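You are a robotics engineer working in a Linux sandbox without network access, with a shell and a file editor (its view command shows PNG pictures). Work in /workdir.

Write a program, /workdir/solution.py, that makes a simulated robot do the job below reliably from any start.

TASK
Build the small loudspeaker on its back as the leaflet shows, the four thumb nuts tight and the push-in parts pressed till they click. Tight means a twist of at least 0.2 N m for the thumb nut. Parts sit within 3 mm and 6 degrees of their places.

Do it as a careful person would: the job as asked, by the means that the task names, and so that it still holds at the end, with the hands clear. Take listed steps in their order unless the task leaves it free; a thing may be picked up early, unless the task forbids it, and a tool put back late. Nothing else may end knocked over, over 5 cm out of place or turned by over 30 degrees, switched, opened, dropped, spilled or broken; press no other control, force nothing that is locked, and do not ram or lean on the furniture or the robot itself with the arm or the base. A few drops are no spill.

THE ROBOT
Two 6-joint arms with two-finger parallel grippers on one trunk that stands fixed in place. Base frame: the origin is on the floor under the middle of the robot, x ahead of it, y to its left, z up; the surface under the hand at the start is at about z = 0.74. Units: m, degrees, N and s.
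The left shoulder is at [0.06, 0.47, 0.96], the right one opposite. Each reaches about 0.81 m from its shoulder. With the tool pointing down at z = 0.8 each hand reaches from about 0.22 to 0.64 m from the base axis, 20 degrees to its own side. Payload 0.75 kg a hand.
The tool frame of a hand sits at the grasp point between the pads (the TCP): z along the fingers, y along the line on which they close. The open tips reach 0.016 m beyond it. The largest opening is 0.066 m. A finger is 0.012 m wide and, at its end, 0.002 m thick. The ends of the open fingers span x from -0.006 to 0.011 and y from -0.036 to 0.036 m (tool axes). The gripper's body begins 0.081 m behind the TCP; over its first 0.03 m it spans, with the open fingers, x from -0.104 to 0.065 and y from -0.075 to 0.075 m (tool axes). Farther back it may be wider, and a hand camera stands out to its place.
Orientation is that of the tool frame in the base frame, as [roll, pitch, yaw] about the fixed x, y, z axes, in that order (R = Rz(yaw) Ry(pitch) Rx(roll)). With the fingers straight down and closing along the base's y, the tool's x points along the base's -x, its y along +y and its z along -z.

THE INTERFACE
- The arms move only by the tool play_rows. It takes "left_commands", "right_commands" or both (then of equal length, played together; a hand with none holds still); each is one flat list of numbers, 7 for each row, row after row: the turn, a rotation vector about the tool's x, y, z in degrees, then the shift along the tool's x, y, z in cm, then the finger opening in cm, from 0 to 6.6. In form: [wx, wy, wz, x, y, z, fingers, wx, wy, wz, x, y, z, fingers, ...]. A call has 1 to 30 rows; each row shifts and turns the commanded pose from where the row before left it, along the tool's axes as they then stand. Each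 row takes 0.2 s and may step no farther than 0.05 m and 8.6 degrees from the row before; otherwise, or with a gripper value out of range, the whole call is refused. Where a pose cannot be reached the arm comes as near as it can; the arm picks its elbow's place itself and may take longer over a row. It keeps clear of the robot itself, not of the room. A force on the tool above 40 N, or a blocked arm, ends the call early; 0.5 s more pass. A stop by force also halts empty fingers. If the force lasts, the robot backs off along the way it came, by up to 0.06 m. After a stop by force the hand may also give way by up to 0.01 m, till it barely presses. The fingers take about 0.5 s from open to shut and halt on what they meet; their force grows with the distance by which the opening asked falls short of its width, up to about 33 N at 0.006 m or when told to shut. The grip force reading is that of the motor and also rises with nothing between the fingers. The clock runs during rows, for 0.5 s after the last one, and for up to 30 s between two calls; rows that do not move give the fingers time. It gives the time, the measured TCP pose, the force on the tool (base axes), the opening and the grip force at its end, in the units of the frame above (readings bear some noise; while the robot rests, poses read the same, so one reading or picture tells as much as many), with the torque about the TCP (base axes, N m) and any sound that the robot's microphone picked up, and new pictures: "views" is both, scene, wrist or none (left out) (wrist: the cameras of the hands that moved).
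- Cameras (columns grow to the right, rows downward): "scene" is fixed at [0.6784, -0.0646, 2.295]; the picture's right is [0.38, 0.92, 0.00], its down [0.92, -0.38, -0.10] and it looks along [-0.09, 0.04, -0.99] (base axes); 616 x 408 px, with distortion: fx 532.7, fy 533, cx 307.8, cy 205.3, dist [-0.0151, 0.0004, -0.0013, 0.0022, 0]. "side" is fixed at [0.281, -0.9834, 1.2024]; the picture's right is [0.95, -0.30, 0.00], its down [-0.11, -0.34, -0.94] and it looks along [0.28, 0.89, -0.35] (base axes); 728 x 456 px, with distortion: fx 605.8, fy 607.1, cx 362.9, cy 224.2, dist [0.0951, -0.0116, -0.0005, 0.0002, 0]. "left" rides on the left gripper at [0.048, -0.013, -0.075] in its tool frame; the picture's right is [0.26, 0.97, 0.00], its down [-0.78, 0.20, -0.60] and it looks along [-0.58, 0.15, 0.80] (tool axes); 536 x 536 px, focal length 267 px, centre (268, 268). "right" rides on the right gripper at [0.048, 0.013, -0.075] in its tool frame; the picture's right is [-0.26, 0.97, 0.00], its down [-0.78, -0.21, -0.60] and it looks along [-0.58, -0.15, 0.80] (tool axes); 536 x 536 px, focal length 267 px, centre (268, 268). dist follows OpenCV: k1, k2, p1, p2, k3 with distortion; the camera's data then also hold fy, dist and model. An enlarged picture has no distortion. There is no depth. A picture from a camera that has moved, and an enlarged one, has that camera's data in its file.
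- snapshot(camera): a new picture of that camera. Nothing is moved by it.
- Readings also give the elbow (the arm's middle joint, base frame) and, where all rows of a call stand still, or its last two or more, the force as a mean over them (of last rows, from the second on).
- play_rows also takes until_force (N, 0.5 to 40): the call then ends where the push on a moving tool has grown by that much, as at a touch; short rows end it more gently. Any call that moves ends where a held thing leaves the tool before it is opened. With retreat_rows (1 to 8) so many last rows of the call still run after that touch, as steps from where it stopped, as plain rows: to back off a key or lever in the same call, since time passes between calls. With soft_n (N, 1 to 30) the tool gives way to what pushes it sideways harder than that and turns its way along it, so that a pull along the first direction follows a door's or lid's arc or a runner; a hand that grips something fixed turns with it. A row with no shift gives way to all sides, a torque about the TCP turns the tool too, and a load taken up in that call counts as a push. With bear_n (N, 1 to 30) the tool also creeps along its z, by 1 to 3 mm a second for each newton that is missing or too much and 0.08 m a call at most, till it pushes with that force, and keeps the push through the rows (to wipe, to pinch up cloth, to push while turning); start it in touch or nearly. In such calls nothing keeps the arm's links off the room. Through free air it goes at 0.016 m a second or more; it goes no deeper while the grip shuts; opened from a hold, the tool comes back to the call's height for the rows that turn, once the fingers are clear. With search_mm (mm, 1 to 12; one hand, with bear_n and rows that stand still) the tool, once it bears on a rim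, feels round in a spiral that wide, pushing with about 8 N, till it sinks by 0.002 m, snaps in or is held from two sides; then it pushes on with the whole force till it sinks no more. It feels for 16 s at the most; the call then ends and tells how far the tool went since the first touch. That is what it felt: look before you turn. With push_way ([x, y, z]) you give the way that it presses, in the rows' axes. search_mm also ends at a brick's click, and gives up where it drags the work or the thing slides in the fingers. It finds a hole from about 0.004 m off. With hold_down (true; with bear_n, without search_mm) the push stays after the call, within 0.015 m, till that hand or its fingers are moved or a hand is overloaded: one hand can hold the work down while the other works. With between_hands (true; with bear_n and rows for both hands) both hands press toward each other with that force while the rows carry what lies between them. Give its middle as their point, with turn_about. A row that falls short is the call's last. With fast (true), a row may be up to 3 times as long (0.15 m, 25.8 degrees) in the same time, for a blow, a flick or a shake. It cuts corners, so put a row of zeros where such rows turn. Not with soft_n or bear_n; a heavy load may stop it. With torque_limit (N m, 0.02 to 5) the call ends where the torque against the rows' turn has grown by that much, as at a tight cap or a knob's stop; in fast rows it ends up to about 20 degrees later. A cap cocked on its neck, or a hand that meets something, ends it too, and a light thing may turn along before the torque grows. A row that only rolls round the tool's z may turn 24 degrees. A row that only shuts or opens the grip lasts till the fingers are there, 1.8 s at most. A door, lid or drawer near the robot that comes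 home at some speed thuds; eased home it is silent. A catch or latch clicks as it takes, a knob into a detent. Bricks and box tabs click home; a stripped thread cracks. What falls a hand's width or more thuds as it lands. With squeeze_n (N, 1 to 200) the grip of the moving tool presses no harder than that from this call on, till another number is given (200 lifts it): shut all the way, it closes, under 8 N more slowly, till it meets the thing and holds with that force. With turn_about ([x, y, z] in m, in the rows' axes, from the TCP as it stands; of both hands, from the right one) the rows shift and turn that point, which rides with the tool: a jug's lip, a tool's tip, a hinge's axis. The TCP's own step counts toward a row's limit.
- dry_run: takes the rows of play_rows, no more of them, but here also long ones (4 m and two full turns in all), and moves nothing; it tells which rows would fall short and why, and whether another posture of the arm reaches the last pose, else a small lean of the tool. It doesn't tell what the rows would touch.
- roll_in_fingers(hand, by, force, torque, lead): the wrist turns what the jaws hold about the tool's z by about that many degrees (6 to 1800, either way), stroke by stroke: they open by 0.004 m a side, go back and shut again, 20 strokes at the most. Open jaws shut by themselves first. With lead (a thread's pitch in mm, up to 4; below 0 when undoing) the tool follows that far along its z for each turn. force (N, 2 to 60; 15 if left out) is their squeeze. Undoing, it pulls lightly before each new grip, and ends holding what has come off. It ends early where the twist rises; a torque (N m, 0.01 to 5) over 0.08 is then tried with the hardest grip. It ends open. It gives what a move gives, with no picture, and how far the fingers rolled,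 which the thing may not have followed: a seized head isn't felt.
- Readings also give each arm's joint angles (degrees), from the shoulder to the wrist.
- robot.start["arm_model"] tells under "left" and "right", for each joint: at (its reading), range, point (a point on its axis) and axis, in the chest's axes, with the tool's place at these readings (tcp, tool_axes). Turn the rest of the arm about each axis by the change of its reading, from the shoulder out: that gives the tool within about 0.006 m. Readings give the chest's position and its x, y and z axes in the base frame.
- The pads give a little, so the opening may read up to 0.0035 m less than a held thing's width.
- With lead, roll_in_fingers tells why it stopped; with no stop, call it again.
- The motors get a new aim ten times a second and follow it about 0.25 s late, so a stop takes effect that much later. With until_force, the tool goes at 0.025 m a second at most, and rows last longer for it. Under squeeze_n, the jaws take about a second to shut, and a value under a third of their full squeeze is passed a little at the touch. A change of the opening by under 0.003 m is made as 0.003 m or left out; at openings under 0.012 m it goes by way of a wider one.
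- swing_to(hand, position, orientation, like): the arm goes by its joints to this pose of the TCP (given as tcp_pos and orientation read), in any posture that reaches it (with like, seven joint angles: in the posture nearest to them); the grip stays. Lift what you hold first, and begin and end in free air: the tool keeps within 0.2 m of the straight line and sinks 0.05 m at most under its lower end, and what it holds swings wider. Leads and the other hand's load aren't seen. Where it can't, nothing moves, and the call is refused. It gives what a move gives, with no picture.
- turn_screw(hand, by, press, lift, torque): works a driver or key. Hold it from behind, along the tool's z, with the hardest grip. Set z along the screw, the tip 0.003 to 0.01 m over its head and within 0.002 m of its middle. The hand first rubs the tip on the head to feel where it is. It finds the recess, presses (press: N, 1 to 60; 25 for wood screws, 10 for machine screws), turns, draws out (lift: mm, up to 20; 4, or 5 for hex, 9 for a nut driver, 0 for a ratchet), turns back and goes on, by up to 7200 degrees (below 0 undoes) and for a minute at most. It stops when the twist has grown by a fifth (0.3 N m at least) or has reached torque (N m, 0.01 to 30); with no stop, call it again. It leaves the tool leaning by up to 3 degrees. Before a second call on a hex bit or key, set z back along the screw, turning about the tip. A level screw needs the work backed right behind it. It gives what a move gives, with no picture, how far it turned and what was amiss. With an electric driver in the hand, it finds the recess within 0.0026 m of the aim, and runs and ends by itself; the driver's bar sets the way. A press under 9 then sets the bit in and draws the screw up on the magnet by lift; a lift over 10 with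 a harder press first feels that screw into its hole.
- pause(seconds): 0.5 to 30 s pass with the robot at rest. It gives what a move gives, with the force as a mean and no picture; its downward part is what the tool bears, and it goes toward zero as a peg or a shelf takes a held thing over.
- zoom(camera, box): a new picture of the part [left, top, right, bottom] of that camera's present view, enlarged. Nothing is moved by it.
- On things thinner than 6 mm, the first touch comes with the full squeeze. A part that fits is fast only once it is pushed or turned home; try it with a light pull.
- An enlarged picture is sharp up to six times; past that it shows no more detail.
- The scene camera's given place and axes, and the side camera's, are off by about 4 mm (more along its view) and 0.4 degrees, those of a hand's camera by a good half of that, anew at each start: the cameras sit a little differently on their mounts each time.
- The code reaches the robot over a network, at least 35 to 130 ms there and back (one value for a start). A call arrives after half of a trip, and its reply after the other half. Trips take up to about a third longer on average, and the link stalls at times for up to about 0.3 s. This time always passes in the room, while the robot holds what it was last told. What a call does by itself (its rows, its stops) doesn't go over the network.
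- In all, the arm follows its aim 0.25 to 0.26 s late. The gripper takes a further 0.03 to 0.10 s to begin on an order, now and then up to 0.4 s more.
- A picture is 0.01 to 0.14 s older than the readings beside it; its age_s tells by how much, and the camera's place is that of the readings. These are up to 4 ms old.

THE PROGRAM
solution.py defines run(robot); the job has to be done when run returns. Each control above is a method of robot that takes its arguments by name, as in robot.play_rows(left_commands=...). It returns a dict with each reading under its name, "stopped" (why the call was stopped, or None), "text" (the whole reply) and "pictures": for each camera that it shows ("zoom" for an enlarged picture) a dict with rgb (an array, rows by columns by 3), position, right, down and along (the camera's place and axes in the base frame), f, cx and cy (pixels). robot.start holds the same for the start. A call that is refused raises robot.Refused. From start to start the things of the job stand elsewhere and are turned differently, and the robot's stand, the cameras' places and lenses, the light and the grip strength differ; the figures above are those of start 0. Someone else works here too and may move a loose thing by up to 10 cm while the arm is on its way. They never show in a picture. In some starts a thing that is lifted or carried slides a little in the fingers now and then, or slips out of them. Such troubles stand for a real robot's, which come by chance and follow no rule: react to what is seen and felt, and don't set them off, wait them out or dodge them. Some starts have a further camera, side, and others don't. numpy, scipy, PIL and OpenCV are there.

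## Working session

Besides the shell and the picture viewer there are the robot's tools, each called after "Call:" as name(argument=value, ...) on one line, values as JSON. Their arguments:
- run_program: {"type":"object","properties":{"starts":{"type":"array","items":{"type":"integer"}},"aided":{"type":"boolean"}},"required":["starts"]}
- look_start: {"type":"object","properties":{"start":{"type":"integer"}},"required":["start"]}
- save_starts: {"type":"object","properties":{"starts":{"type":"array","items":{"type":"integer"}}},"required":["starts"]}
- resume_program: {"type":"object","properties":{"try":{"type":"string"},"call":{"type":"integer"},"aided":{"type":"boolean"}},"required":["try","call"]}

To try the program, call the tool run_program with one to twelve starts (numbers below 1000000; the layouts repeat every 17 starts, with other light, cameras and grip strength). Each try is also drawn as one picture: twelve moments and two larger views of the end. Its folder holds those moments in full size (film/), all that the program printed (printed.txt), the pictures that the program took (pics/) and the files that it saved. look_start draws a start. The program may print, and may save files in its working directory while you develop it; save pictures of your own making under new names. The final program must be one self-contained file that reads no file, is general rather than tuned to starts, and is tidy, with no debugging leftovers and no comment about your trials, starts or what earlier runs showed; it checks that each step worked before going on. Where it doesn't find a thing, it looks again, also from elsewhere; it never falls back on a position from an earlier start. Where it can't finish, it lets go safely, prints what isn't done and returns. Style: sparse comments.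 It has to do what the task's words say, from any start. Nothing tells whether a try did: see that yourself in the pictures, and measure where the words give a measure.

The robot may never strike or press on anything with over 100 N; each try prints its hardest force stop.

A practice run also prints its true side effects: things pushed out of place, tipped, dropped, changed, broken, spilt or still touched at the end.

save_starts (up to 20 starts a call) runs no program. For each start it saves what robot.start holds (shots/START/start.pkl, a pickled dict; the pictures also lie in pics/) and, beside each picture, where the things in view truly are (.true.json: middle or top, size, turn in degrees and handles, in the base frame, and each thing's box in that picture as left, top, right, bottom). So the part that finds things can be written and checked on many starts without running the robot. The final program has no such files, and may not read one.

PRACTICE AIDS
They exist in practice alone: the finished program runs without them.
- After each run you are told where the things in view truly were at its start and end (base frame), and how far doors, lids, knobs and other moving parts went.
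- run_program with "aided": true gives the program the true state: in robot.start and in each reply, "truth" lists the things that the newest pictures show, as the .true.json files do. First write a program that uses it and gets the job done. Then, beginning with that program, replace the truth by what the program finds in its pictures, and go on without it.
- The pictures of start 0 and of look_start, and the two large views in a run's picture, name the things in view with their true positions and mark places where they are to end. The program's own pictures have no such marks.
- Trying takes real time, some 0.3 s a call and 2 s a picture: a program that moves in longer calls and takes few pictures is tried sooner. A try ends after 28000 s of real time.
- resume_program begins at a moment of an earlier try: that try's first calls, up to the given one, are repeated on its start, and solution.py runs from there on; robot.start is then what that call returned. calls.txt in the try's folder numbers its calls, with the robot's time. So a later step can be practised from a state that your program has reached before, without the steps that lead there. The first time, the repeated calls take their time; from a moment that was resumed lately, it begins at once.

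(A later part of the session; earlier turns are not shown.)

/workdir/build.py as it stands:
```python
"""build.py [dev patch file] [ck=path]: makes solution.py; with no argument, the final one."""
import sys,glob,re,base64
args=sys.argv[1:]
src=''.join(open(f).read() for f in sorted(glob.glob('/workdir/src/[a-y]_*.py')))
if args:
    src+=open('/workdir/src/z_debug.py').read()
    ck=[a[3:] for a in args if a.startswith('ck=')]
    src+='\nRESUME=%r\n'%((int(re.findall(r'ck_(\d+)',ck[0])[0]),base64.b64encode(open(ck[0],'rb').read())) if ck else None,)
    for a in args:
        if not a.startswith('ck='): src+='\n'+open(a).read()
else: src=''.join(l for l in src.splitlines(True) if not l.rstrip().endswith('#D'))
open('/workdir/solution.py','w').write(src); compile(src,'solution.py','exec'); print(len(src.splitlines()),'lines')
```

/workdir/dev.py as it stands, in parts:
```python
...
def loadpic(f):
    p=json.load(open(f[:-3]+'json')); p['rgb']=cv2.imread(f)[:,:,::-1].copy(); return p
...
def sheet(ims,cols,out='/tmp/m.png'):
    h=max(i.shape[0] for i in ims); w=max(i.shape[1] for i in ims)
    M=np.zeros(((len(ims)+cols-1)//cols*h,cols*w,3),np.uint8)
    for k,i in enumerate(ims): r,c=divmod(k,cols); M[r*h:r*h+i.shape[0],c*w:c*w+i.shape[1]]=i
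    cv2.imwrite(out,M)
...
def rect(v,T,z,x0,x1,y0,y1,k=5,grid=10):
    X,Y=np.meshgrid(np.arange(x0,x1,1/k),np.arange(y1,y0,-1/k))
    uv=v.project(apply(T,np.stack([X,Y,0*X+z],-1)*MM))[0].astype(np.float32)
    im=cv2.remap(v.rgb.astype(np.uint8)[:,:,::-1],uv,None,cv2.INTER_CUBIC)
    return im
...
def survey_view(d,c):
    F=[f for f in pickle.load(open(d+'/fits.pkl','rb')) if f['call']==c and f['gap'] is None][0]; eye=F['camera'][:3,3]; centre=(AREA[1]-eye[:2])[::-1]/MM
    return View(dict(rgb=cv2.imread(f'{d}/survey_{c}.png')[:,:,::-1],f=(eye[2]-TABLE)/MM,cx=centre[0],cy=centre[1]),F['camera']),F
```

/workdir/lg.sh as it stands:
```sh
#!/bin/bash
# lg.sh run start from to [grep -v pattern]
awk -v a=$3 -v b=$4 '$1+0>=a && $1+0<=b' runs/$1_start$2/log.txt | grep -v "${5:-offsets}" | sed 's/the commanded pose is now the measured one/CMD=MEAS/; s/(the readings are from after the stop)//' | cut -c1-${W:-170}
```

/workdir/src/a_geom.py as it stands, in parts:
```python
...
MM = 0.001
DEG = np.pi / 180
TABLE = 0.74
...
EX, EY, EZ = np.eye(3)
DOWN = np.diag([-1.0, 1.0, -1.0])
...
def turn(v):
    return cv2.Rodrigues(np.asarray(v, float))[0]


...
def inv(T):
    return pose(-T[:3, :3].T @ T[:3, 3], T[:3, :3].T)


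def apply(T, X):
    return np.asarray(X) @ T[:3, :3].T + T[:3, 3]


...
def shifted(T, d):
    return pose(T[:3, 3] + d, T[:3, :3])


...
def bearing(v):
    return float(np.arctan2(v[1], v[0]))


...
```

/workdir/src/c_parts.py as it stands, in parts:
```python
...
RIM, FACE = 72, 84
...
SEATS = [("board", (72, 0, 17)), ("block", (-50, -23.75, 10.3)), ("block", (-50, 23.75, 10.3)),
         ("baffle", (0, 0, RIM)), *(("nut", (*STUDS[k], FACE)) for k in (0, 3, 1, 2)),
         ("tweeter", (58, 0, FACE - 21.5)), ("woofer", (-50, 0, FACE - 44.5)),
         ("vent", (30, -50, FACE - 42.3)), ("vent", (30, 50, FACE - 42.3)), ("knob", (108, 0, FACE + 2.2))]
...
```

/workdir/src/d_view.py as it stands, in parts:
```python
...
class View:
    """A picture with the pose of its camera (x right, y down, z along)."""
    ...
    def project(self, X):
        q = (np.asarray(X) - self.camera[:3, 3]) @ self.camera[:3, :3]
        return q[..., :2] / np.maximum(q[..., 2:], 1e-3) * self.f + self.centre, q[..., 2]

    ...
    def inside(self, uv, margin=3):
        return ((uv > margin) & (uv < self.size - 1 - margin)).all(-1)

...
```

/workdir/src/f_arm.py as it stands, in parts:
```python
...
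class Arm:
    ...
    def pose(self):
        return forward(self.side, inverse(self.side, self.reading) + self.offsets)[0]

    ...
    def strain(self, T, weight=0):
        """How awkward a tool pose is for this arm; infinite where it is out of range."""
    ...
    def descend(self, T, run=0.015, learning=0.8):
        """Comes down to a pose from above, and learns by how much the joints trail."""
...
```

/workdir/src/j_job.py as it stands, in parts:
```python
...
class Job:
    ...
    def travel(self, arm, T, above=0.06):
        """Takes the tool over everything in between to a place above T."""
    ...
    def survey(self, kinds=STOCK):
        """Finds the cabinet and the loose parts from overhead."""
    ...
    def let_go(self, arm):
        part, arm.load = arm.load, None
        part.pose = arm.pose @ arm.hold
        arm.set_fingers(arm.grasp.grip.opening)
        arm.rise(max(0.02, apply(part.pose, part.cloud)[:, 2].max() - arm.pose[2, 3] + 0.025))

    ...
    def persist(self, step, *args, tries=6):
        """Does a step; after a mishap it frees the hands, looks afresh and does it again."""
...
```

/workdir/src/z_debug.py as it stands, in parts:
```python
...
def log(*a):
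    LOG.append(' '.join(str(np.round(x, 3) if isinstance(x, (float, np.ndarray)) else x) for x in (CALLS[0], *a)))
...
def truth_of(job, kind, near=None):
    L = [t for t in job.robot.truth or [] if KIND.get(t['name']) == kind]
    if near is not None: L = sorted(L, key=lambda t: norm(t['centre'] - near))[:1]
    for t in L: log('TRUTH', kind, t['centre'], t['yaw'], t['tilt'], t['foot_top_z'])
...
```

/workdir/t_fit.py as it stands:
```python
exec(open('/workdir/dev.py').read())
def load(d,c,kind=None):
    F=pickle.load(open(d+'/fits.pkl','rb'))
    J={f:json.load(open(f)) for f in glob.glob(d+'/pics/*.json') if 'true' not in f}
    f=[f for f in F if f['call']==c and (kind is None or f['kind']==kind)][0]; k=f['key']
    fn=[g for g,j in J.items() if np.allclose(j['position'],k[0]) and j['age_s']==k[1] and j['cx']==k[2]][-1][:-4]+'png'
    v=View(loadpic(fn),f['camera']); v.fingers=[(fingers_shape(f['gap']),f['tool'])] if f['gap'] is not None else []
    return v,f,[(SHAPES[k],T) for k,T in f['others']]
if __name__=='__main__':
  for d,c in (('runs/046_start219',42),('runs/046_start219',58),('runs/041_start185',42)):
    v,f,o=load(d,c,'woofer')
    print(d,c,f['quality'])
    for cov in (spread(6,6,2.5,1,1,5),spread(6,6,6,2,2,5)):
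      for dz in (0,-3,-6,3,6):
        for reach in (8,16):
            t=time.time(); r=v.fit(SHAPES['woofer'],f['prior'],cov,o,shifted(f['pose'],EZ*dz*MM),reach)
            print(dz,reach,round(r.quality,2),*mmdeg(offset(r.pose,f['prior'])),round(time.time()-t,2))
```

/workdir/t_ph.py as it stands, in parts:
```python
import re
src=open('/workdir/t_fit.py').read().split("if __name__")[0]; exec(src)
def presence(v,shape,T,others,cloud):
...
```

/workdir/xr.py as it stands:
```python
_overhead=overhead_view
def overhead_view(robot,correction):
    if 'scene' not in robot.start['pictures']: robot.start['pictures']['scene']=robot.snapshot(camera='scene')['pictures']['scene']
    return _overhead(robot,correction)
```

```bash
cd /workdir && W=150 ./lg.sh 046 222 195 255 "offsets\|rise\| call \|cand \|found [vnkwt]\|swing\|descend" | tail -62
```

```text
215 fit 89 cabinet q 0.78 n 523 [-0.3 -0.3 0.6] [-0.0 0.3 -0.0]
215 FLAT 0.767
215 fit 90 block q 0.77 n 147 [-0.4 -1.1 -0.2] [0.3 -0.4 0.2]
215 SEATED block 0.767 [-0.5 -1.2 -0.2] [0.3 -0.4 0.2] []
215 TRUTH block [0.278, -0.03, 0.762] -88.0 0 [0.75, 0.774]
215 TRUTH cabinet [0.3, 0.022, 0.785] 92.0 0 [0.74, 0.831]
215 CHECKPOINT baffle
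215 RELAY baffle right tilt 28.0 pen 2.2 [ 0.765 -0.414  0.749] [0.028 0.089 0.996] [ 0.545 -0.275  0.74 ] [-0. -0.  1.]
220 fit 91 baffle q 0.73 n 411 [1.4 1.3 2.2] [1.0 1.9 -0.5]
220 POLISHED 0.73
220 POLISHED 0.732
220 POLISHED 0.732
220 POLISHED 0.732
220 TRUTH baffle [0.765, -0.413, 0.763] 154.0 6 [0.74, 0.785]
222 GRIP baffle gap 20.2 width 16.5
224 fit 92 baffle q 0.65 n 327 [-0.4 -1.9 -0.6] [-0.8 -0.9 -0.2]
224 fit 93 baffle q 0.69 n 351 [0.3 -2.5 -2.1] [-2.7 -2.1 -0.3]
224 fit 94 baffle q 0.69 n 351 [0.3 -2.5 2.9] [-2.7 -2.1 -0.3]
224 hold baffle [ 24.7 -70.1  29.3] [ 0.455 -0.011 -0.891]
226 fit 95 baffle q 0.72 n 350 [-1.2 -2.1 -2.0] [-2.0 0.5 -1.0]
226 fit 96 baffle q 0.84 n 351 [-1.1 -2.5 -2.6] [-3.4 0.2 -1.1]
226 SLID [-1.1 -2.5 -2.6] [-3.4 0.2 -1.1]
226 hold baffle [ 25.  -69.8  31.5] [ 0.425 -0.033 -0.905]
230 INSTALL baffle right [ 0.548 -0.272  0.74 ]
234 fit 97 baffle q 0.92 n 458 [-0.9 -0.4 0.7] [0.0 0.4 0.2]
234 TRUTH baffle [0.547, -0.272, 0.752] 115.0 0 [0.74, 0.763]
236 GRIP baffle gap 43.1 width 44.2
238 fit 98 baffle q 0.9 n 312 [0.4 0.1 -0.4] [-0.1 -0.0 -0.3]
238 hold baffle [  3.  -17.2  15.9] [ 0.002 -0.    -1.   ]
241 fit 99 baffle q 0.87 n 312 [0.5 -0.1 -0.4] [-0.1 0.0 -0.3]
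241 hold baffle [  3.  -17.3  15.9] [ 0.002  0.    -1.   ]
241 fit 100 cabinet q 0.77 n 109 [-0.7 -0.6 -0.1] [0.1 -0.0 0.0]
241 MISS baffle [1.4 -1.0 38.6] [-0.4 0.5 0.0]
241 TRUTH baffle [0.301, 0.021, 0.888] 92.0 0 [0.876, 0.901]
243 fit 101 baffle q 0.85 n 312 [0.5 -0.1 -0.4] [-0.1 0.0 -0.2]
243 hold baffle [  3.  -17.3  15.9] [ 0.002  0.    -1.   ]
243 fit 102 cabinet q 0.72 n 75 [-0.2 -0.7 -0.0] [0.1 0.0 -0.0]
243 fit 103 cabinet q 0.72 n 76 [-0.2 -0.7 -0.1] [0.1 0.0 0.0]
243 MISS baffle [0.4 2.4 6.7] [0.6 -0.3 0.1]
243 TRUTH baffle [0.3, 0.024, 0.856] 92.0 1 [0.842, 0.871]
245 fit 104 baffle q 0.85 n 311 [0.5 -0.1 -0.3] [-0.1 0.1 -0.3]
245 hold baffle [  3.  -17.3  15.8] [ 0.001  0.    -1.   ]
245 fit 105 cabinet q 0.77 n 64 [-0.4 -0.2 0.3] [0.0 -0.0 -0.1]
245 MISS baffle [0.2 -0.2 -0.5] [0.2 -0.2 -0.2]
245 TRUTH baffle [0.3, 0.021, 0.849] 92.0 1 [0.836, 0.862]
246 FED baffle 12.951 limit 15.5
247 FED baffle 0.436 limit 5.0
248 fit 106 baffle q 0.83 n 313 [0.5 -0.1 -0.2] [-0.5 0.6 -0.3]
248 hold baffle [  3.  -17.3  15.7] [-0.008  0.006 -1.   ]
248 fit 107 cabinet q 0.41 n 33 [0.5 0.5 -2.5] [0.1 0.0 -0.1]
248 fit 108 cabinet q 0.42 n 34 [0.5 0.9 -2.3] [0.0 -0.0 -0.3]
248 MISS baffle [-0.1 -0.9 0.6] [0.0 0.2 0.2]
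248 TRUTH baffle [0.299, 0.02, 0.824] 92.0 0 [0.812, 0.835]
251 fit 109 baffle q 0.85 n 360 [-0.7 -1.4 -0.3] [0.0 0.1 0.1]
251 fit 110 baffle q 0.87 n 454 [0.0 0.0 0.1] [0.0 0.1 0.0]
251 SEATED baffle 0.869 [0.0 0.0 0.1] [0.0 0.1 0.0] []
251 TRUTH baffle [0.299, 0.02, 0.824] 92.0 0 [0.812, 0.835]
251 TRUTH cabinet [0.3, 0.022, 0.785] 92.0 0 [0.74, 0.831]
251 CHECKPOINT nut
251 INSTALL nut right [ 0.399 -0.31   0.74 ]
255 fit 111 nut q 0.89 n 75 [0.8 0.4 0.4] [0.1 0.0 0.0]
255 TRUTH nut [0.399, -0.308, 0.747] 98.0 0 [0.74, 0.754]
```

```bash
cd /workdir && cat > t_blk.py <<'E'
import re
src=open('/workdir/t_fit.py').read().split("if __name__")[0]; exec(src)
d=sys.argv[1]
F=pickle.load(open(d+'/fits.pkl','rb'))
J={f:json.load(open(f)) for f in glob.glob(d+'/pics/*.json') if 'true' not in f}
ims=[]; lo,hi=int(sys.argv[2]),int(sys.argv[3]); seen=set()
for f in F:
    if f['kind']=='baffle' and lo<=f['call']<=hi and f['gap'] is not None and f['call'] not in seen and f['quality']>0.6:
        seen.add(f['call']); k=f['key']
        fn=[g for g,j in J.items() if np.allclose(j['position'],k[0]) and j['age_s']==k[1] and j['cx']==k[2]][-1][:-4]+'png'
        v=View(loadpic(fn),f['camera']); T=f['pose']@pose(-EZ*RIM*MM)
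        c=apply(T,np.array([-50,0,84])*MM); uv,z=v.project(c)
        e=apply(inv(T),v.camera[:3,3])
        if not v.inside(uv[None],20)[0] or np.hypot(e[0]+.05,e[1])>1.0*(e[2]-0.084): continue
        v.rgb=255*(v.rgb/255)**0.6
        im=rect(v,T,34,-120,20,-70,70,2.2); cv2.putText(im,str(f['call']),(3,15),0,.5,(0,255,255))
        for y in (-23.75,23.75):
            cv2.rectangle(im,(int((-50-24.7+120)*2.2),int((70-y-20.2)*2.2)),(int((-50+24.7+120)*2.2),int((70-y+20.2)*2.2)),(0,255,0),1)
        ims.append(im)
print(len(ims)); sheet(ims[:24],6)
E
python3 t_blk.py runs/046_start222 251 473; W=170 ./lg.sh 046 222 251 450 "offsets\|rise\| call \|cand \|found \|swing\|descend\|fit \|hold\|err \|STROKE\|MISS\|TRUTH nut" | cut -c1-150; grep -n "force\|thud" runs/046_start222/log.txt | cut -c1-220 | head
```

```text
4
251 SEATED baffle 0.869 [0.0 0.0 0.1] [0.0 0.1 0.0] []
251 TRUTH baffle [0.299, 0.02, 0.824] 92.0 0 [0.812, 0.835]
251 TRUTH cabinet [0.3, 0.022, 0.785] 92.0 0 [0.74, 0.831]
251 CHECKPOINT nut
251 INSTALL nut right [ 0.399 -0.31   0.74 ]
257 GRIP nut gap 25.8 width 26.0
267 FED nut 5.859
288 NIP [0.39, 0.41] -33.0 0.0
291 SEATED nut 0.864 [0.3 -0.0 1.0] [0.4 -0.5 -0.0] []
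291 TRUTH cabinet [0.299, 0.02, 0.785] 91.0 0 [0.74, 0.831]
291 CHECKPOINT nut
291 RELAY nut right tilt 47.0 pen 0.0 [ 0.314 -0.359  0.74 ] [0. 0. 1.] [0.47  0.085 0.74 ] [-0.  0.  1.]
297 GRIP nut gap 25.5 width 26.0
306 INSTALL nut left [0.466 0.082 0.74 ]
315 GRIP nut gap 25.2 width 26.0
325 FED nut 5.741
346 NIP [0.48, 0.48] -29.8 0.0
349 SEATED nut 0.956 [0.7 0.5 0.4] [0.3 1.0 0.0] []
349 TRUTH cabinet [0.297, 0.02, 0.785] 92.0 0 [0.74, 0.831]
349 CHECKPOINT nut
349 INSTALL nut right [ 0.438 -0.359  0.74 ]
356 GRIP nut gap 26.0 width 26.0
363 SLID [-0.3 -0.4 2.0] [-2.8 4.2 -0.1]
364 FED nut 7.246
385 NIP [0.42, 0.47] -3.5 0.0
388 SEATED nut 0.912 [0.2 0.1 0.8] [0.9 0.1 0.0] []
388 TRUTH cabinet [0.297, 0.02, 0.785] 91.0 0 [0.74, 0.831]
388 CHECKPOINT nut
388 RELAY nut right tilt 35.0 pen 0.0 [ 0.592 -0.543  0.74 ] [ 0. -0.  1.] [0.455 0.07  0.74 ] [ 0. -0.  1.]
394 GRIP nut gap 25.8 width 26.0
398 REFUSED [  3.  52. -39. -28.  86. -61.] [ 44.  59. -46.  36.  57. 120.] [ 0.601 -0.536  0.853] [0.464 0.059 0.84 ]
405 INSTALL nut left [0.455 0.068 0.74 ]
413 GRIP nut gap 25.8 width 26.0
423 FED nut 4.853
446 NIP [0.36, 0.48] -40.6 0.0
449 SEATED nut 0.761 [0.1 -0.0 0.4] [0.3 -0.1 -0.0] []
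449 TRUTH cabinet [0.296, 0.02, 0.785] 92.0 0 [0.74, 0.831]
449 CHECKPOINT tweeter
449 INSTALL tweeter left [0.526 0.151 0.74 ]
773:305 call r 495.7 [475.9  76.4 766.7] 38.1 [3.1, 2.4, -0.5] 0.12 -72.0 stops so far: 1, the hardest at 40 N stopped in row 1 (right hand): the force on the tool passed its limit at 40 N (the readings are from after th
```

View /tmp/m.png

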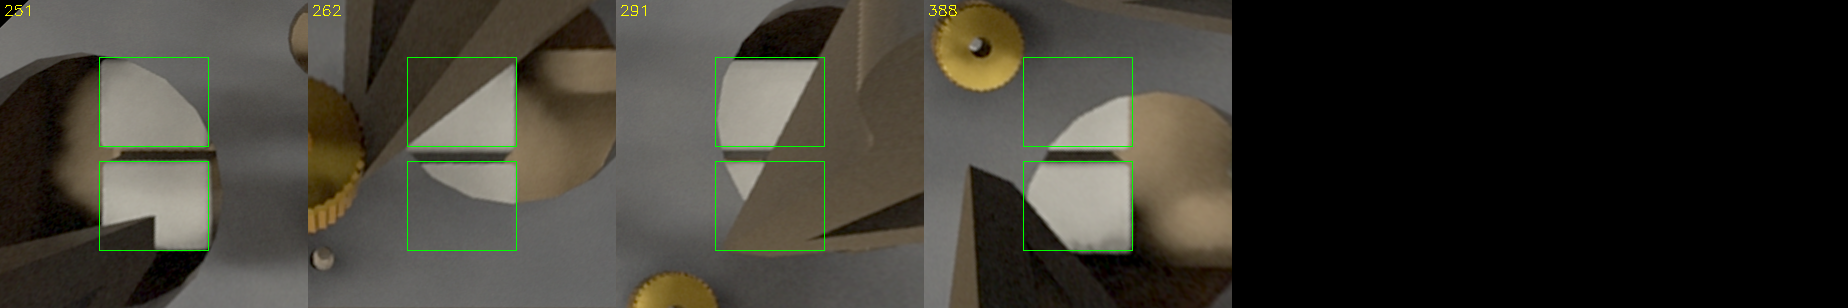

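```bash
cd /workdir && cat > t_blk2.py <<'E'
src=open('/workdir/t_fit.py').read().split("if __name__")[0]; exec(src)
d='runs/046_start222'
ims=[]
def add(v,T,name):
    v.rgb=255*(np.clip(v.rgb,0,255)/255)**0.7
    k=3.2; im=rect(v,T,34,-120,20,-70,70,k); cv2.putText(im,name,(3,15),0,.5,(0,255,255))
    for y in (-23.75,23.75): cv2.rectangle(im,(int((-50-24.7+120)*k),int((70-y-20.2)*k)),(int((-50+24.7+120)*k),int((70-y+20.2)*k)),(0,255,0),1)
    ims.append(im)
for c in (469,):
    v,f=survey_view(d,c); add(v,f['pose']@pose(-EZ*RIM*MM),'survey %d'%c)
for c in (408,416,418,420,422,426,449,472,521,570):
    try: v,f,o=load(d,c,'baffle')
    except Exception: continue
    add(v,f['pose']@pose(-EZ*RIM*MM),str(c))
sheet(ims,4)
E
python3 t_blk2.py; sed -n 1,6p runs/047_start222/log.txt | cut -c1-150; ls runs/047_start222 runs/047_start222/film; sed -n '/^30[0-6] /p' runs/046_start222/log.txt | cut -c1-200
```

```text
449 CHECKPOINT tweeter
449 INSTALL tweeter left [0.526 0.151 0.74 ]
450 call l 844.0 [525.3 150.7 836.8] 66.1 [-8.4, 5.4, 2.3] -0.04 109.8
451 call l 844.8 [527.6 149.4 844. ] 66.1 [-0.7, -0.5, -6.5] 0.02 109.8
451 swing [-1.2 -0.7 0.0] [0.1 0.2 -0.2] lead -5.6 r 0.563
452 call l 846.8 [528.4 151.  816.8] 66.1 [3.1, -1.5, 4.5] -0.08 109.7
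runs/047_start222:
calls.txt
ck_449.pkl
film
film.png
fits.pkl
log.txt
pics
printed.txt
solution.py

runs/047_start222/film:
00_0s.png
01_57s.png
02_83s.png
03_119s.png
04_149s.png
05_212s.png
06_267s.png
07_373s.png
08_464s.png
09_640s.png
10_753s.png
11_859s.png
300 call r 488.9 [ 328.4 -350.2  828.8] 25.5 [3.2, 0.6, -6.8] -0.11 -161.4
300 rise [1.8 0.5 -3.3] [0.1 -0.2 0.0]
301 call r 491.0 [477.   71.9 827.8] 24.9 [-13.1, -13.4, 3.9] 0.2 -66.3
301 swing [-3.7 -4.8 -12.0] [-1.2 0.9 0.4] lead -0.0 r 0.687
302 fit 127 nut q 0.72 n 119 [0.2 -0.3 -0.2] [0.1 -0.3 0.0]
302 fit 128 nut q 0.69 n 119 [0.4 0.8 -0.5] [0.3 -0.5 0.1]
302 fit 129 nut q 0.72 n 119 [0.5 1.3 4.4] [0.4 -0.5 0.1]
302 hold nut [11.3 -0.2 14.3] [-0.73   0.    -0.683]
303 call r 493.6 [477.5  73.7 768.7] 24.9 [-11.5, -10.4, 4.9] 0.25 -71.0
303 descend miss [-4.2 -3.3 -8.9] [-1.1 0.6 0.5] lead [-0.1 -0.5 -0.3  0.5 -0.5 -0.3]
304 call r 494.8 [478.2  74.3 765.8] 24.9 [-5.3, -5.7, 6.3] 0.23 -72.5
305 call r 495.7 [475.9  76.4 766.7] 38.1 [3.1, 2.4, -0.5] 0.12 -72.0 stops so far: 1, the hardest at 40 N stopped in row 1 (right hand): the force on the tool passed its limit at 40 N (the readings a
306 call r 497.1 [482.9  82.4 821.2] 45.9 [15.5, 15.1, -7.4] -0.11 -70.1 stops so far: 1, the hardest at 40 N
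306 rise [7.5 6.4 31.0] [2.3 -1.8 0.1]
306 INSTALL nut left [0.466 0.082 0.74 ]
```

View /tmp/m.png

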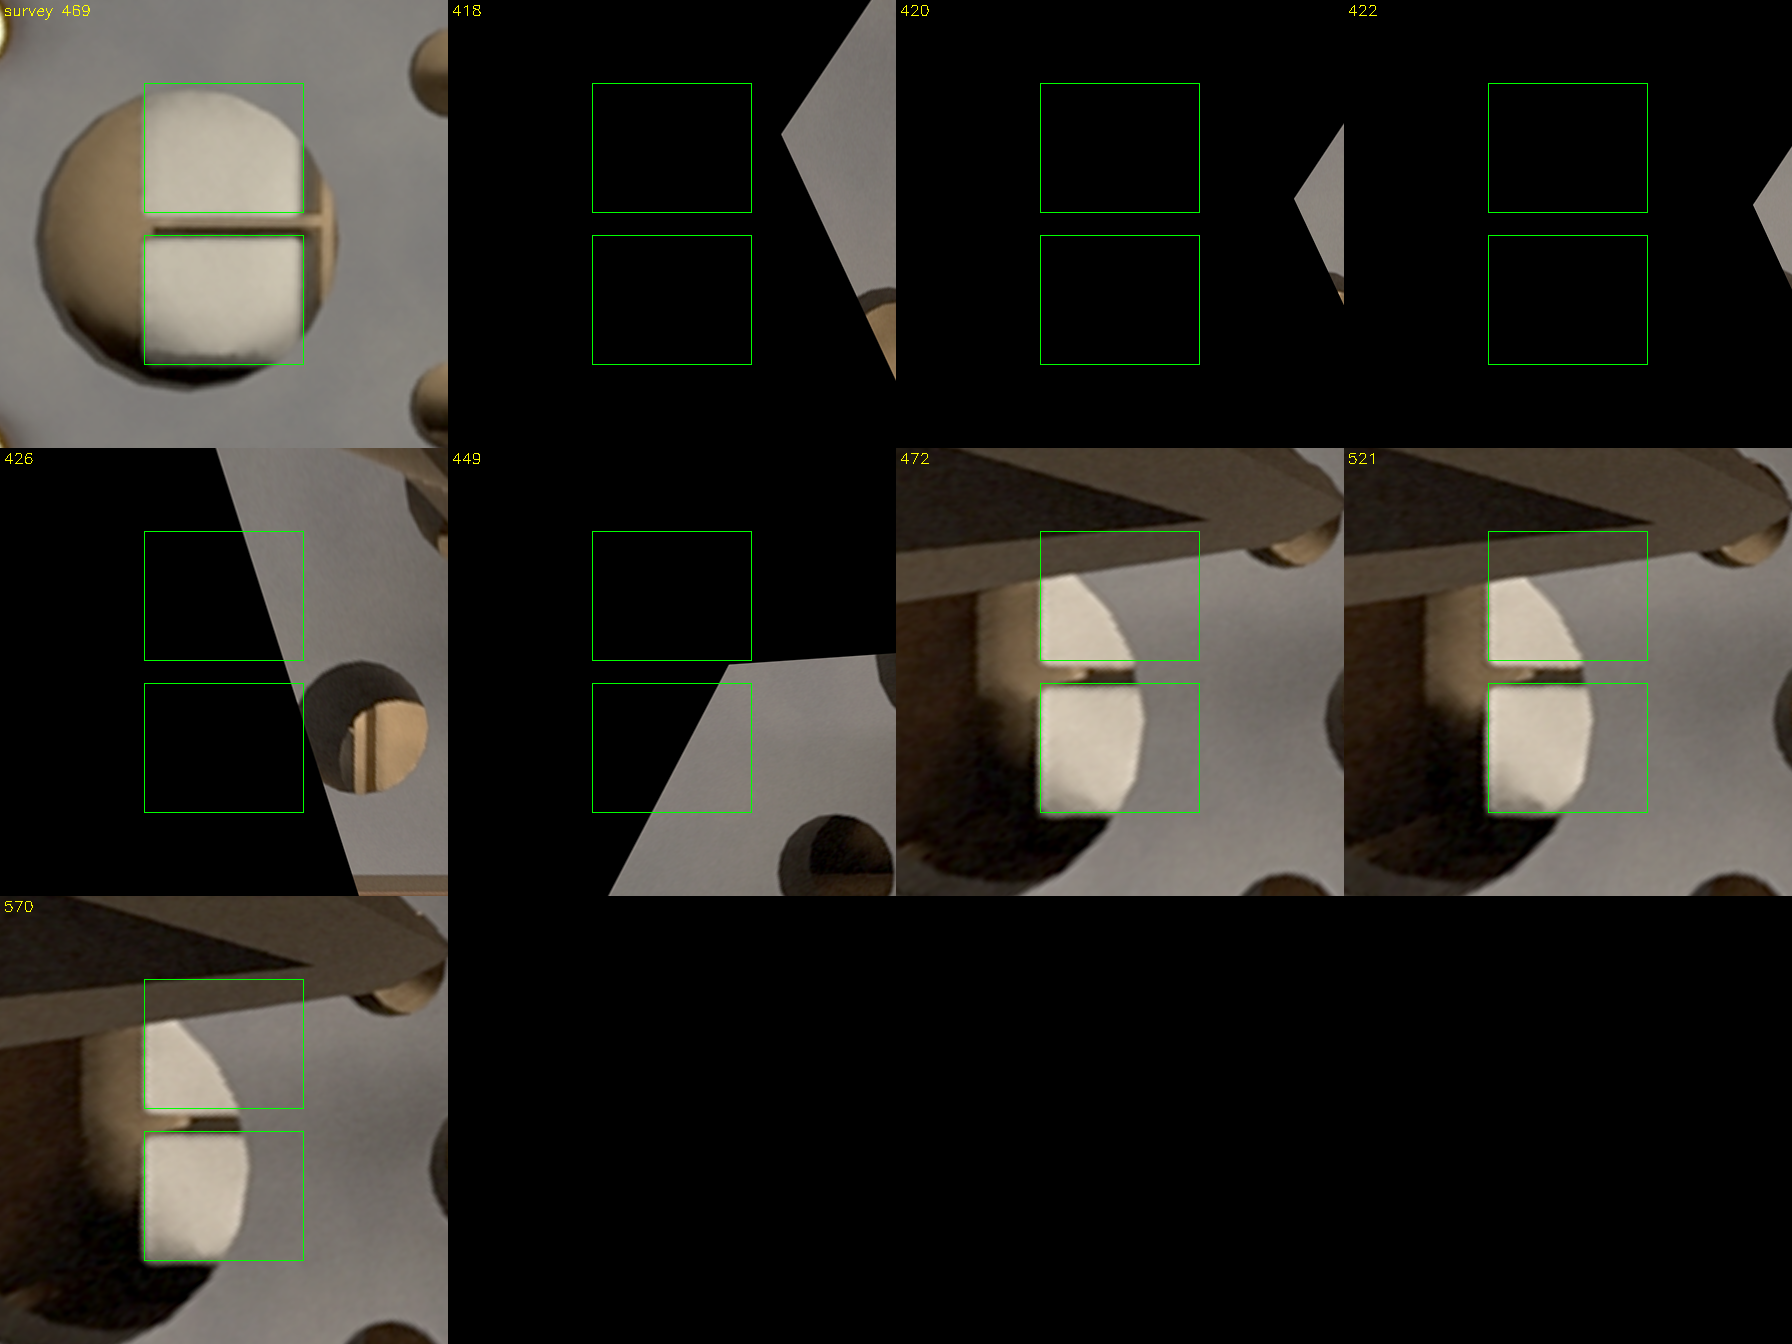

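```bash
cd /workdir && python3 - <<'E'
import cv2
im=cv2.imread('runs/046_start222/film.png'); print(im.shape)
h=im.shape[0]; cv2.imwrite('/tmp/m.png',im[int(h*0.55):])
E
grep -c . runs/046_start222/calls.txt; sed -n 445,452p runs/046_start222/calls.txt | cut -c1-120
```

```text
(1000, 1280, 3)
704
445 837.5 s play_rows
446 838.7 s play_rows
447 838.8 s snapshot
448 840.1 s play_rows
449 841.8 s swing_to
450 843.7 s play_rows
451 843.8 s snapshot
452 846.1 s play_rows
```

View /tmp/m.png

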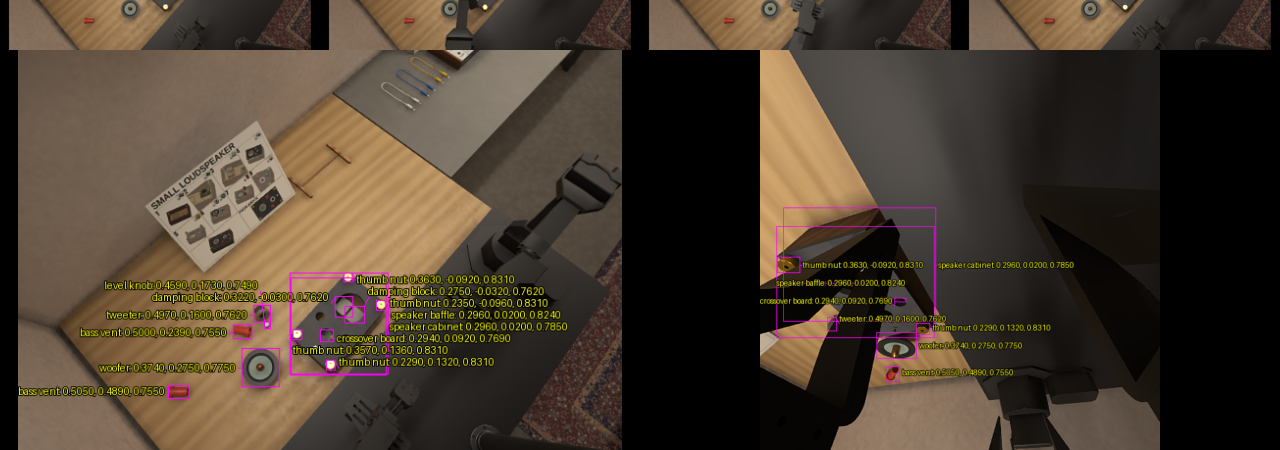

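```bash
cd /workdir && cat xr.py > xt.py && cat >> xt.py <<'E'
def topple(job,aside,r):
    seat=np.array(SEATS[job.done][1])*MM
    job.persist(job.locate,'tweeter',seat)
    arm,S=job.persist(job.fetch,'tweeter',seat)
    p=np.array([0.50,0.02*np.sign(arm.shoulder[1]),0.8]); toward=bearing(p-arm.shoulder)
    for a in (aside,-aside,aside/2,0):
        T=pose(p,turn(EZ*(toward+a*DEG))@turn(-EY*53*DEG)@DOWN)
        T=shifted(T,EZ*(TABLE+0.008-apply(T@arm.hold,arm.load.cloud)[:,2].min()))
        if arm.strain(T)<np.inf: break
    log('TOPPLE',a,T[:3,3])
    job.travel(arm,T); arm.descend(T); part=arm.load; job.let_go(arm)
    job.upset['tweeter']=part.place
    job.survey(); truth_of(job,'tweeter')
_assemble=Job.assemble
def assemble(self):
    topple(self,0,0); topple(self,75,0)
    kind,seat=SEATS[self.done]; self.sounds.clear()
    self.persist(self.install,kind,np.array(seat)*MM)
Job.assemble=assemble
E
python3 build.py xt.py ck=runs/046_start222/ck_449.pkl
```

```text
2267 lines
```

Call:
resume_program(try="046_start222", call=449, aided=true)

```text
start 222: the program ran to its end; ended at 1022 s after 125 calls; force stops 0; side effects: none; picture: runs/049_start222/film.png
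truly, at the start (base frame, m): speaker cabinet middle [0.416, -0.154, 0.785], turned -174.0 degrees; damping block middle [0.647, -0.074, 0.752], turned -49.0 degrees; damping block middle [0.563, 0.009, 0.752], turned -76.0 degrees; speaker baffle middle [0.765, -0.413, 0.763], turned 154.0 degrees; crossover board middle [0.661, 0.114, 0.752], turned 125.0 degrees; thumb nut middle [0.59, -0.541, 0.747], turned 21.0 degrees; thumb nut middle [0.437, -0.358, 0.747], turned -43.0 degrees; thumb nut middle [0.399, -0.308, 0.747], turned 98.0 degrees; thumb nut middle [0.314, -0.357, 0.747], turned 64.0 degrees; woofer middle [0.362, 0.126, 0.775], turned -42.0 degrees; tweeter middle [0.526, 0.151, 0.756], turned -110.0 degrees; bass vent middle [0.505, 0.489, 0.755], turned -136.0 degrees; bass vent middle [0.5, 0.239, 0.755], turned 34.0 degrees; level knob middle [0.403, 0.015, 0.749], turned 5.0 degrees
truly, at the end (base frame, m): speaker cabinet middle [0.296, 0.021, 0.785], turned 92.0 degrees; damping block middle [0.274, -0.029, 0.765], turned -88.0 degrees; damping block middle [0.322, -0.028, 0.762], turned 92.0 degrees; speaker baffle middle [0.295, 0.021, 0.824], turned 92.0 degrees; crossover board middle [0.293, 0.093, 0.769], turned 92.0 degrees; thumb nut middle [0.356, 0.137, 0.831], turned -73.0 degrees; thumb nut middle [0.235, -0.095, 0.831], turned -127.0 degrees; thumb nut middle [0.363, -0.091, 0.831], turned -30.0 degrees; thumb nut middle [0.228, 0.133, 0.831], turned -126.0 degrees; woofer middle [0.374, 0.275, 0.775], turned -42.0 degrees; tweeter middle [0.293, 0.079, 0.818], turned -89.0 degrees; bass vent middle [0.505, 0.489, 0.755], turned -136.0 degrees; bass vent middle [0.5, 0.239, 0.755], turned 34.0 degrees; level knob middle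 [0.459, 0.173, 0.749], turned 24.0 degrees
troubles 1 cpu 31
```

```bash
cd /workdir && W=150 ./lg.sh 049 222 449 700 "offsets\|rise\| call \|cand \|found [vnkw]\|swing\|descend\|tumbled \|baffle\|MISS" | cut -c1-150 | head -90
```

```text
449 INSTALL tweeter left [0.526 0.151 0.74 ]
453 fit 0 tweeter q 0.87 n 204 [-2.1 -0.6 1.8] [0.1 -0.1 0.0]
453 TRUTH tweeter [0.526, 0.151, 0.756] -110.0 0 [0.74, 0.772]
455 GRIP tweeter gap 48.7 width 50.0
457 fit 1 tweeter q 0.92 n 274 [-0.1 -0.2 -0.3] [0.4 -0.2 0.0]
457 hold tweeter [ 2.  -0.1 36.2] [ 0.006  0.005 -1.   ]
457 TOPPLE 0 [0.5   0.02  0.786]
459 REFUSED [ -35.   49.  -36.    1.   73. -110.] [ -46.   35.   -0. -179.    0.  179.] [0.533 0.144 0.85 ] [0.498 0.014 0.884]
474 found tweeter [ 0.508 -0.002  0.757] [-0.751  0.592  0.293] 1.31
474 TRUTH tweeter [0.497, 0.008, 0.762] 79.0 72 [0.724, 0.8]
474 RELAY tweeter left tilt 28.0 pen 0.0 [ 0.508 -0.002  0.757] [-0.751  0.592  0.293] [0.545 0.325 0.74 ] [-0. -0.  1.]
478 fit 3 tweeter q 0.92 n 222 [-1.5 1.7 0.5] [0.1 0.1 1.1]
478 fit 4 tweeter q 0.91 n 223 [17.7 -13.7 -7.8] [-85.8 28.6 118.4]
478 TRUTH tweeter [0.497, 0.008, 0.762] 79.0 72 [0.724, 0.8]
480 GRIP tweeter gap 48.2 width 49.4
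482 fit 5 tweeter q 0.92 n 260 [-0.1 0.2 -1.1] [0.3 0.4 0.1]
482 hold tweeter [-15.6   0.3  28.3] [ 0.7   -0.007 -0.714]
485 fit 6 tweeter q 0.87 n 282 [-0.5 -0.5 0.3] [0.1 0.4 -0.0]
485 hold tweeter [-15.5   0.3  27.7] [ 0.705 -0.012 -0.709]
489 INSTALL tweeter left [0.544 0.327 0.74 ]
494 fit 7 tweeter q 0.85 n 199 [0.2 -1.1 2.0] [0.1 -0.1 0.0]
494 fit 8 tweeter q 0.84 n 256 [10.8 10.9 -18.5] [43.0 20.5 -128.5]
494 TRUTH tweeter [0.547, 0.325, 0.756] -152.0 0 [0.74, 0.772]
496 GRIP tweeter gap 48.7 width 50.0
498 fit 9 tweeter q 0.86 n 269 [-0.3 -0.4 -0.4] [-0.1 -0.1 -0.0]
498 hold tweeter [ 3.   0.  39.1] [ 0.006 -0.001 -1.   ]
498 TOPPLE 37.5 [0.5   0.02  0.788]
513 found tweeter [0.522 0.019 0.757] [-0.943  0.158  0.293] 1.32
513 TRUTH tweeter [0.508, 0.022, 0.762] 145.0 72 [0.73, 0.794]
513 RELAY tweeter left tilt 28.0 pen 0.0 [0.522 0.019 0.757] [-0.943  0.158  0.293] [0.545 0.325 0.74 ] [-0. -0.  1.]
517 fit 11 tweeter q 0.83 n 225 [-2.2 1.2 0.8] [0.0 0.1 -0.0]
517 fit 12 tweeter q 0.9 n 219 [22.2 -1.6 -8.2] [101.5 -13.6 -146.1]
517 TRUTH tweeter [0.508, 0.022, 0.762] 145.0 72 [0.73, 0.794]
519 GRIP tweeter gap 48.2 width 49.4
521 fit 13 tweeter q 0.96 n 261 [0.0 0.1 -1.3] [0.1 0.6 0.0]
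521 hold tweeter [-15.1   0.2  26.8] [ 0.697 -0.004 -0.717]
524 fit 14 tweeter q 0.91 n 287 [-0.6 -0.8 0.1] [-0.0 0.4 0.0]
524 hold tweeter [-14.9   0.3  26.2] [ 0.702 -0.011 -0.712]
528 INSTALL tweeter left [0.545 0.326 0.74 ]
533 fit 15 tweeter q 0.86 n 198 [-0.4 -0.5 1.8] [-0.2 -0.1 0.0]
533 fit 16 tweeter q 0.86 n 247 [12.7 -10.0 -19.9] [-45.6 11.6 130.6]
533 TRUTH tweeter [0.548, 0.324, 0.756] -119.0 0 [0.74, 0.772]
535 GRIP tweeter gap 48.7 width 50.0
537 fit 17 tweeter q 0.89 n 275 [-0.4 0.3 -0.1] [-0.1 0.2 0.0]
537 hold tweeter [ 3.3 -0.2 37.7] [-0.003  0.005 -1.   ]
538 TROUBLE the tweeter slipped out of the fingers ['  File "solution.py", line 752, in play', '    if self.send(rows[first:first + 30]):', '       ~~
549 found tweeter [0.558 0.336 0.74 ] [ 0. -0.  1.] 1.27
549 INSTALL tweeter left [0.558 0.336 0.74 ]
553 fit 19 tweeter q 0.92 n 200 [-0.4 1.8 2.3] [-0.2 -0.0 0.0]
553 fit 20 tweeter q 0.91 n 206 [-0.3 0.7 -23.8] [-2.1 1.5 89.9]
553 TRUTH tweeter [0.56, 0.336, 0.756] -121.0 0 [0.74, 0.772]
555 GRIP tweeter gap 48.7 width 50.0
557 fit 21 tweeter q 0.86 n 272 [0.0 -0.1 -0.6] [-0.2 -0.1 0.0]
557 hold tweeter [ 3.1  0.2 38.8] [ 0.001 -0.005 -1.   ]
560 fit 22 tweeter q 0.71 n 291 [-0.0 -0.1 -0.6] [0.0 0.0 -0.0]
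560 fit 23 tweeter q 0.7 n 291 [0.0 -0.3 -0.7] [-0.1 -0.1 0.0]
560 fit 24 tweeter q 0.66 n 257 [-0.2 -5.6 -0.8] [-4.8 2.6 -1.0]
560 hold tweeter [ 3.1  0.1 38.8] [-0.002 -0.002 -1.   ]
560 TRUTH tweeter [0.298, 0.077, 0.906] -90.0 0 [0.889, 0.922]
562 fit 26 tweeter q 0.86 n 294 [0.1 0.1 -0.6] [0.4 -0.1 -0.0]
562 hold tweeter [ 3.3  0.2 38.8] [-0.008 -0.005 -1.   ]
562 TRUTH tweeter [0.295, 0.077, 0.843] -89.0 0 [0.827, 0.859]
563 FED tweeter 21.041 limit 18.0
565 WIGGLED tweeter 10.55
566 SUNK 3.276
568 PRESSED 14 0.844
571 fit 29 tweeter q 0.84 n 236 [0.2 0.0 0.9] [-0.3 -0.7 -0.0]
571 SEATED tweeter 0.843 [-0.1 0.2 0.9] [-0.3 -0.7 -0.0] ['snap']
571 TRUTH tweeter [0.293, 0.079, 0.818] -89.0 0 [0.802, 0.834]
571 TRUTH cabinet [0.296, 0.021, 0.785] 92.0 0 [0.74, 0.831]
571 CHECKPOINT end
```

```bash
cd /workdir && python3 smoke.py 1 15 2>&1 | tail -8 | cut -c1-200; python3 build.py; awk 'length>120{print FILENAME": "FNR": "length}' solution.py; grep -n "log(\|truth\|CALLS\|open(\|imwrite\|pickle\|checkpoint" solution.py | head; grep -n "#" solution.py | grep -v "# ---" | cut -c1-170; python3 -m pyflakes solution.py 2>&1 | head; sed -n '/def see_part/,/def see_load/p' solution.py; head -30 solution.py
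```

```text
troubles 0 cpu 17
1 time 894 calls 531 pics 114


troubles 0 cpu 18
15 time 896 calls 530 pics 114


2110 lines
436:    return np.log(np.clip(ratio, 0.12, None), dtype=np.float32) @ mix.T
1328:        small = np.log(view.rgb[::4, ::4] + 4)
15:STAND = (0.19, 0.83)  # the front and the top of the robot's stand
122:        self.lying = None  # how it looks on its side, if that differs
288:# The tweeter's flange mirrors the table, and so shows its wall only when it lies tipped.
360:# Degrees by which a part that has fallen over lies tipped, and the colour by which it is seen on other things.
364:# In the leaflet's order: where each part's foot goes, in the cabinet's frame (mm).
369:# Height of each part's foot when it first meets the work (mm).
373:# The parts that click in: height of the face that the fingertips may press on, and their opening for it (mm).
375:# Degrees by which a part is turned to and fro to find its seat.
377:# Degrees by which a seated part may seem to lean.
379:# The wrist's range for a stroke on a nut, how far a nut surely runs free and how far in all (degrees).
472:        depth[(owner < 0) & (self.on_plane(uv, TABLE)[:, 0] < STAND[0])] = 0  # edges against the stand don't count
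492:        # Foam, white and bright metal are surely lighter only than black, the baffle surely darker only than wood.
668:    # Every descent starts with the joints set off like this, so that their friction always acts the same way.
670:    # How far the command leads the joints while they rise or the wrist rolls; the shoulder's is per metre of reach.
672:    GIVE = np.radians([0, 0.42, 0.4, 0, 0.8, 0])  # of each joint, per N m
950:WALL = 0.61  # a wall may stand just beyond this, on the left
954:GYRATION = 0.085  # the mean lever of the table's friction on the cabinet
1068:            nested = part.seat is not None and tilt == 0  # the fingertips may have to touch what it has fallen on
1265:# Largest first: how many there are of each part, and by which angles it may lie tipped.
1478:        self.upset, self.missed = {}, []  # where parts of each kind may have fallen; parts that could not be taken
1575:            middle = view.on_plane(view.size * (0.5, 0.25), TABLE)[0, :2]  # the fingers hide the lower half
1625:        start = shifted(fit.pose, EZ * 0.006)  # the baffle may lie on its rest
1630:        if flat and 0.25 < fit.quality < 0.75:  # the fit may have caught on a neighbouring edge
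1843:        elif in_sight < 30:  # the load hides the work
1892:            if self.enter(arm, S, k > 1 or part.kind != "block"):  # wiggling may tip a block in the fingers
1965:        gap, twists = arm.gap, [arm.wring(8)]  # the wrist has sprung back by this much at the stop
2002:        if part.kind == "block":  # perched on the tray's rim, it looks nearly the same
python3.13: No module named pyflakes
    def see_part(self, view, part):
        """Finds a loose part near where it is thought to be; one that has fallen may lie any way up."""
        flat, others = part.kind != "baffle" and part.seat is None, self.bench.others(view, part)
        doubt = spread(6, 6, 1.2, 0.6, 0.6, 5) if flat else spread(6, 6, 6, 5, 5, 5)
        doubt += self.calibration.doubt(view, part.place)
        fit = view.find(part.shape, part.pose, doubt, others)
        start = shifted(fit.pose, EZ * 0.006)  # the baffle may lie on its rest
        for _ in range(4):
            if part.kind == "baffle" and fit.quality < 0.78:
                again = view.fit(part.shape, part.pose, doubt, others, start, 16)
                fit, start = max(fit, again, key=lambda f: f.quality), again.pose
        if flat and 0.25 < fit.quality < 0.75:  # the fit may have caught on a neighbouring edge
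            doubt += spread(0, 0, 3.5, 1, 1, 0)
            starts = [shifted(fit.pose, 0.004 * way) for way in (EX, EY, EZ, -EX, -EY, -EZ)]
            fit = max(fit, *(view.fit(part.shape, part.pose, doubt, others, T, 4) for T in starts),
                      key=lambda f: f.quality)
        if part.kind in self.upset:
            tumbled = view.find_tumbled(part.kind, part.middle, others, fit)
            level_enough = flat and fit.quality > 0.7 and angle_between(tumbled.pose[:3, 2], fit.pose[:3, 2]) < 55 * DEG
            if tumbled is not fit and not level_enough:
                self.pin(part, tumbled.pose)
                return True
        if fit.quality > 0.5:
            part.pose = fit.pose
        return fit.quality > 0.5

    def see_load(self, view):
"""Builds the small loudspeaker: board, damping blocks, baffle, thumb nuts, drivers, vents, knob."""
import itertools
import re

import cv2
import numpy as np
from scipy.linalg import block_diag
from scipy.optimize import linprog
from scipy.spatial import ConvexHull
from scipy.spatial.transform import Rotation

MM = 0.001
DEG = np.pi / 180
TABLE = 0.74
STAND = (0.19, 0.83)  # the front and the top of the robot's stand
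EX, EY, EZ = np.eye(3)
DOWN = np.diag([-1.0, 1.0, -1.0])
HANDS = ("left", "right")


class Trouble(Exception):
    """A step did not work out."""


class Stopped(Trouble):
    """A move ended early."""


# ---------------------------------------------------------------- geometry
```

```bash
cd /workdir && cp solution.py final_a.py
```

```text
(no output)
```

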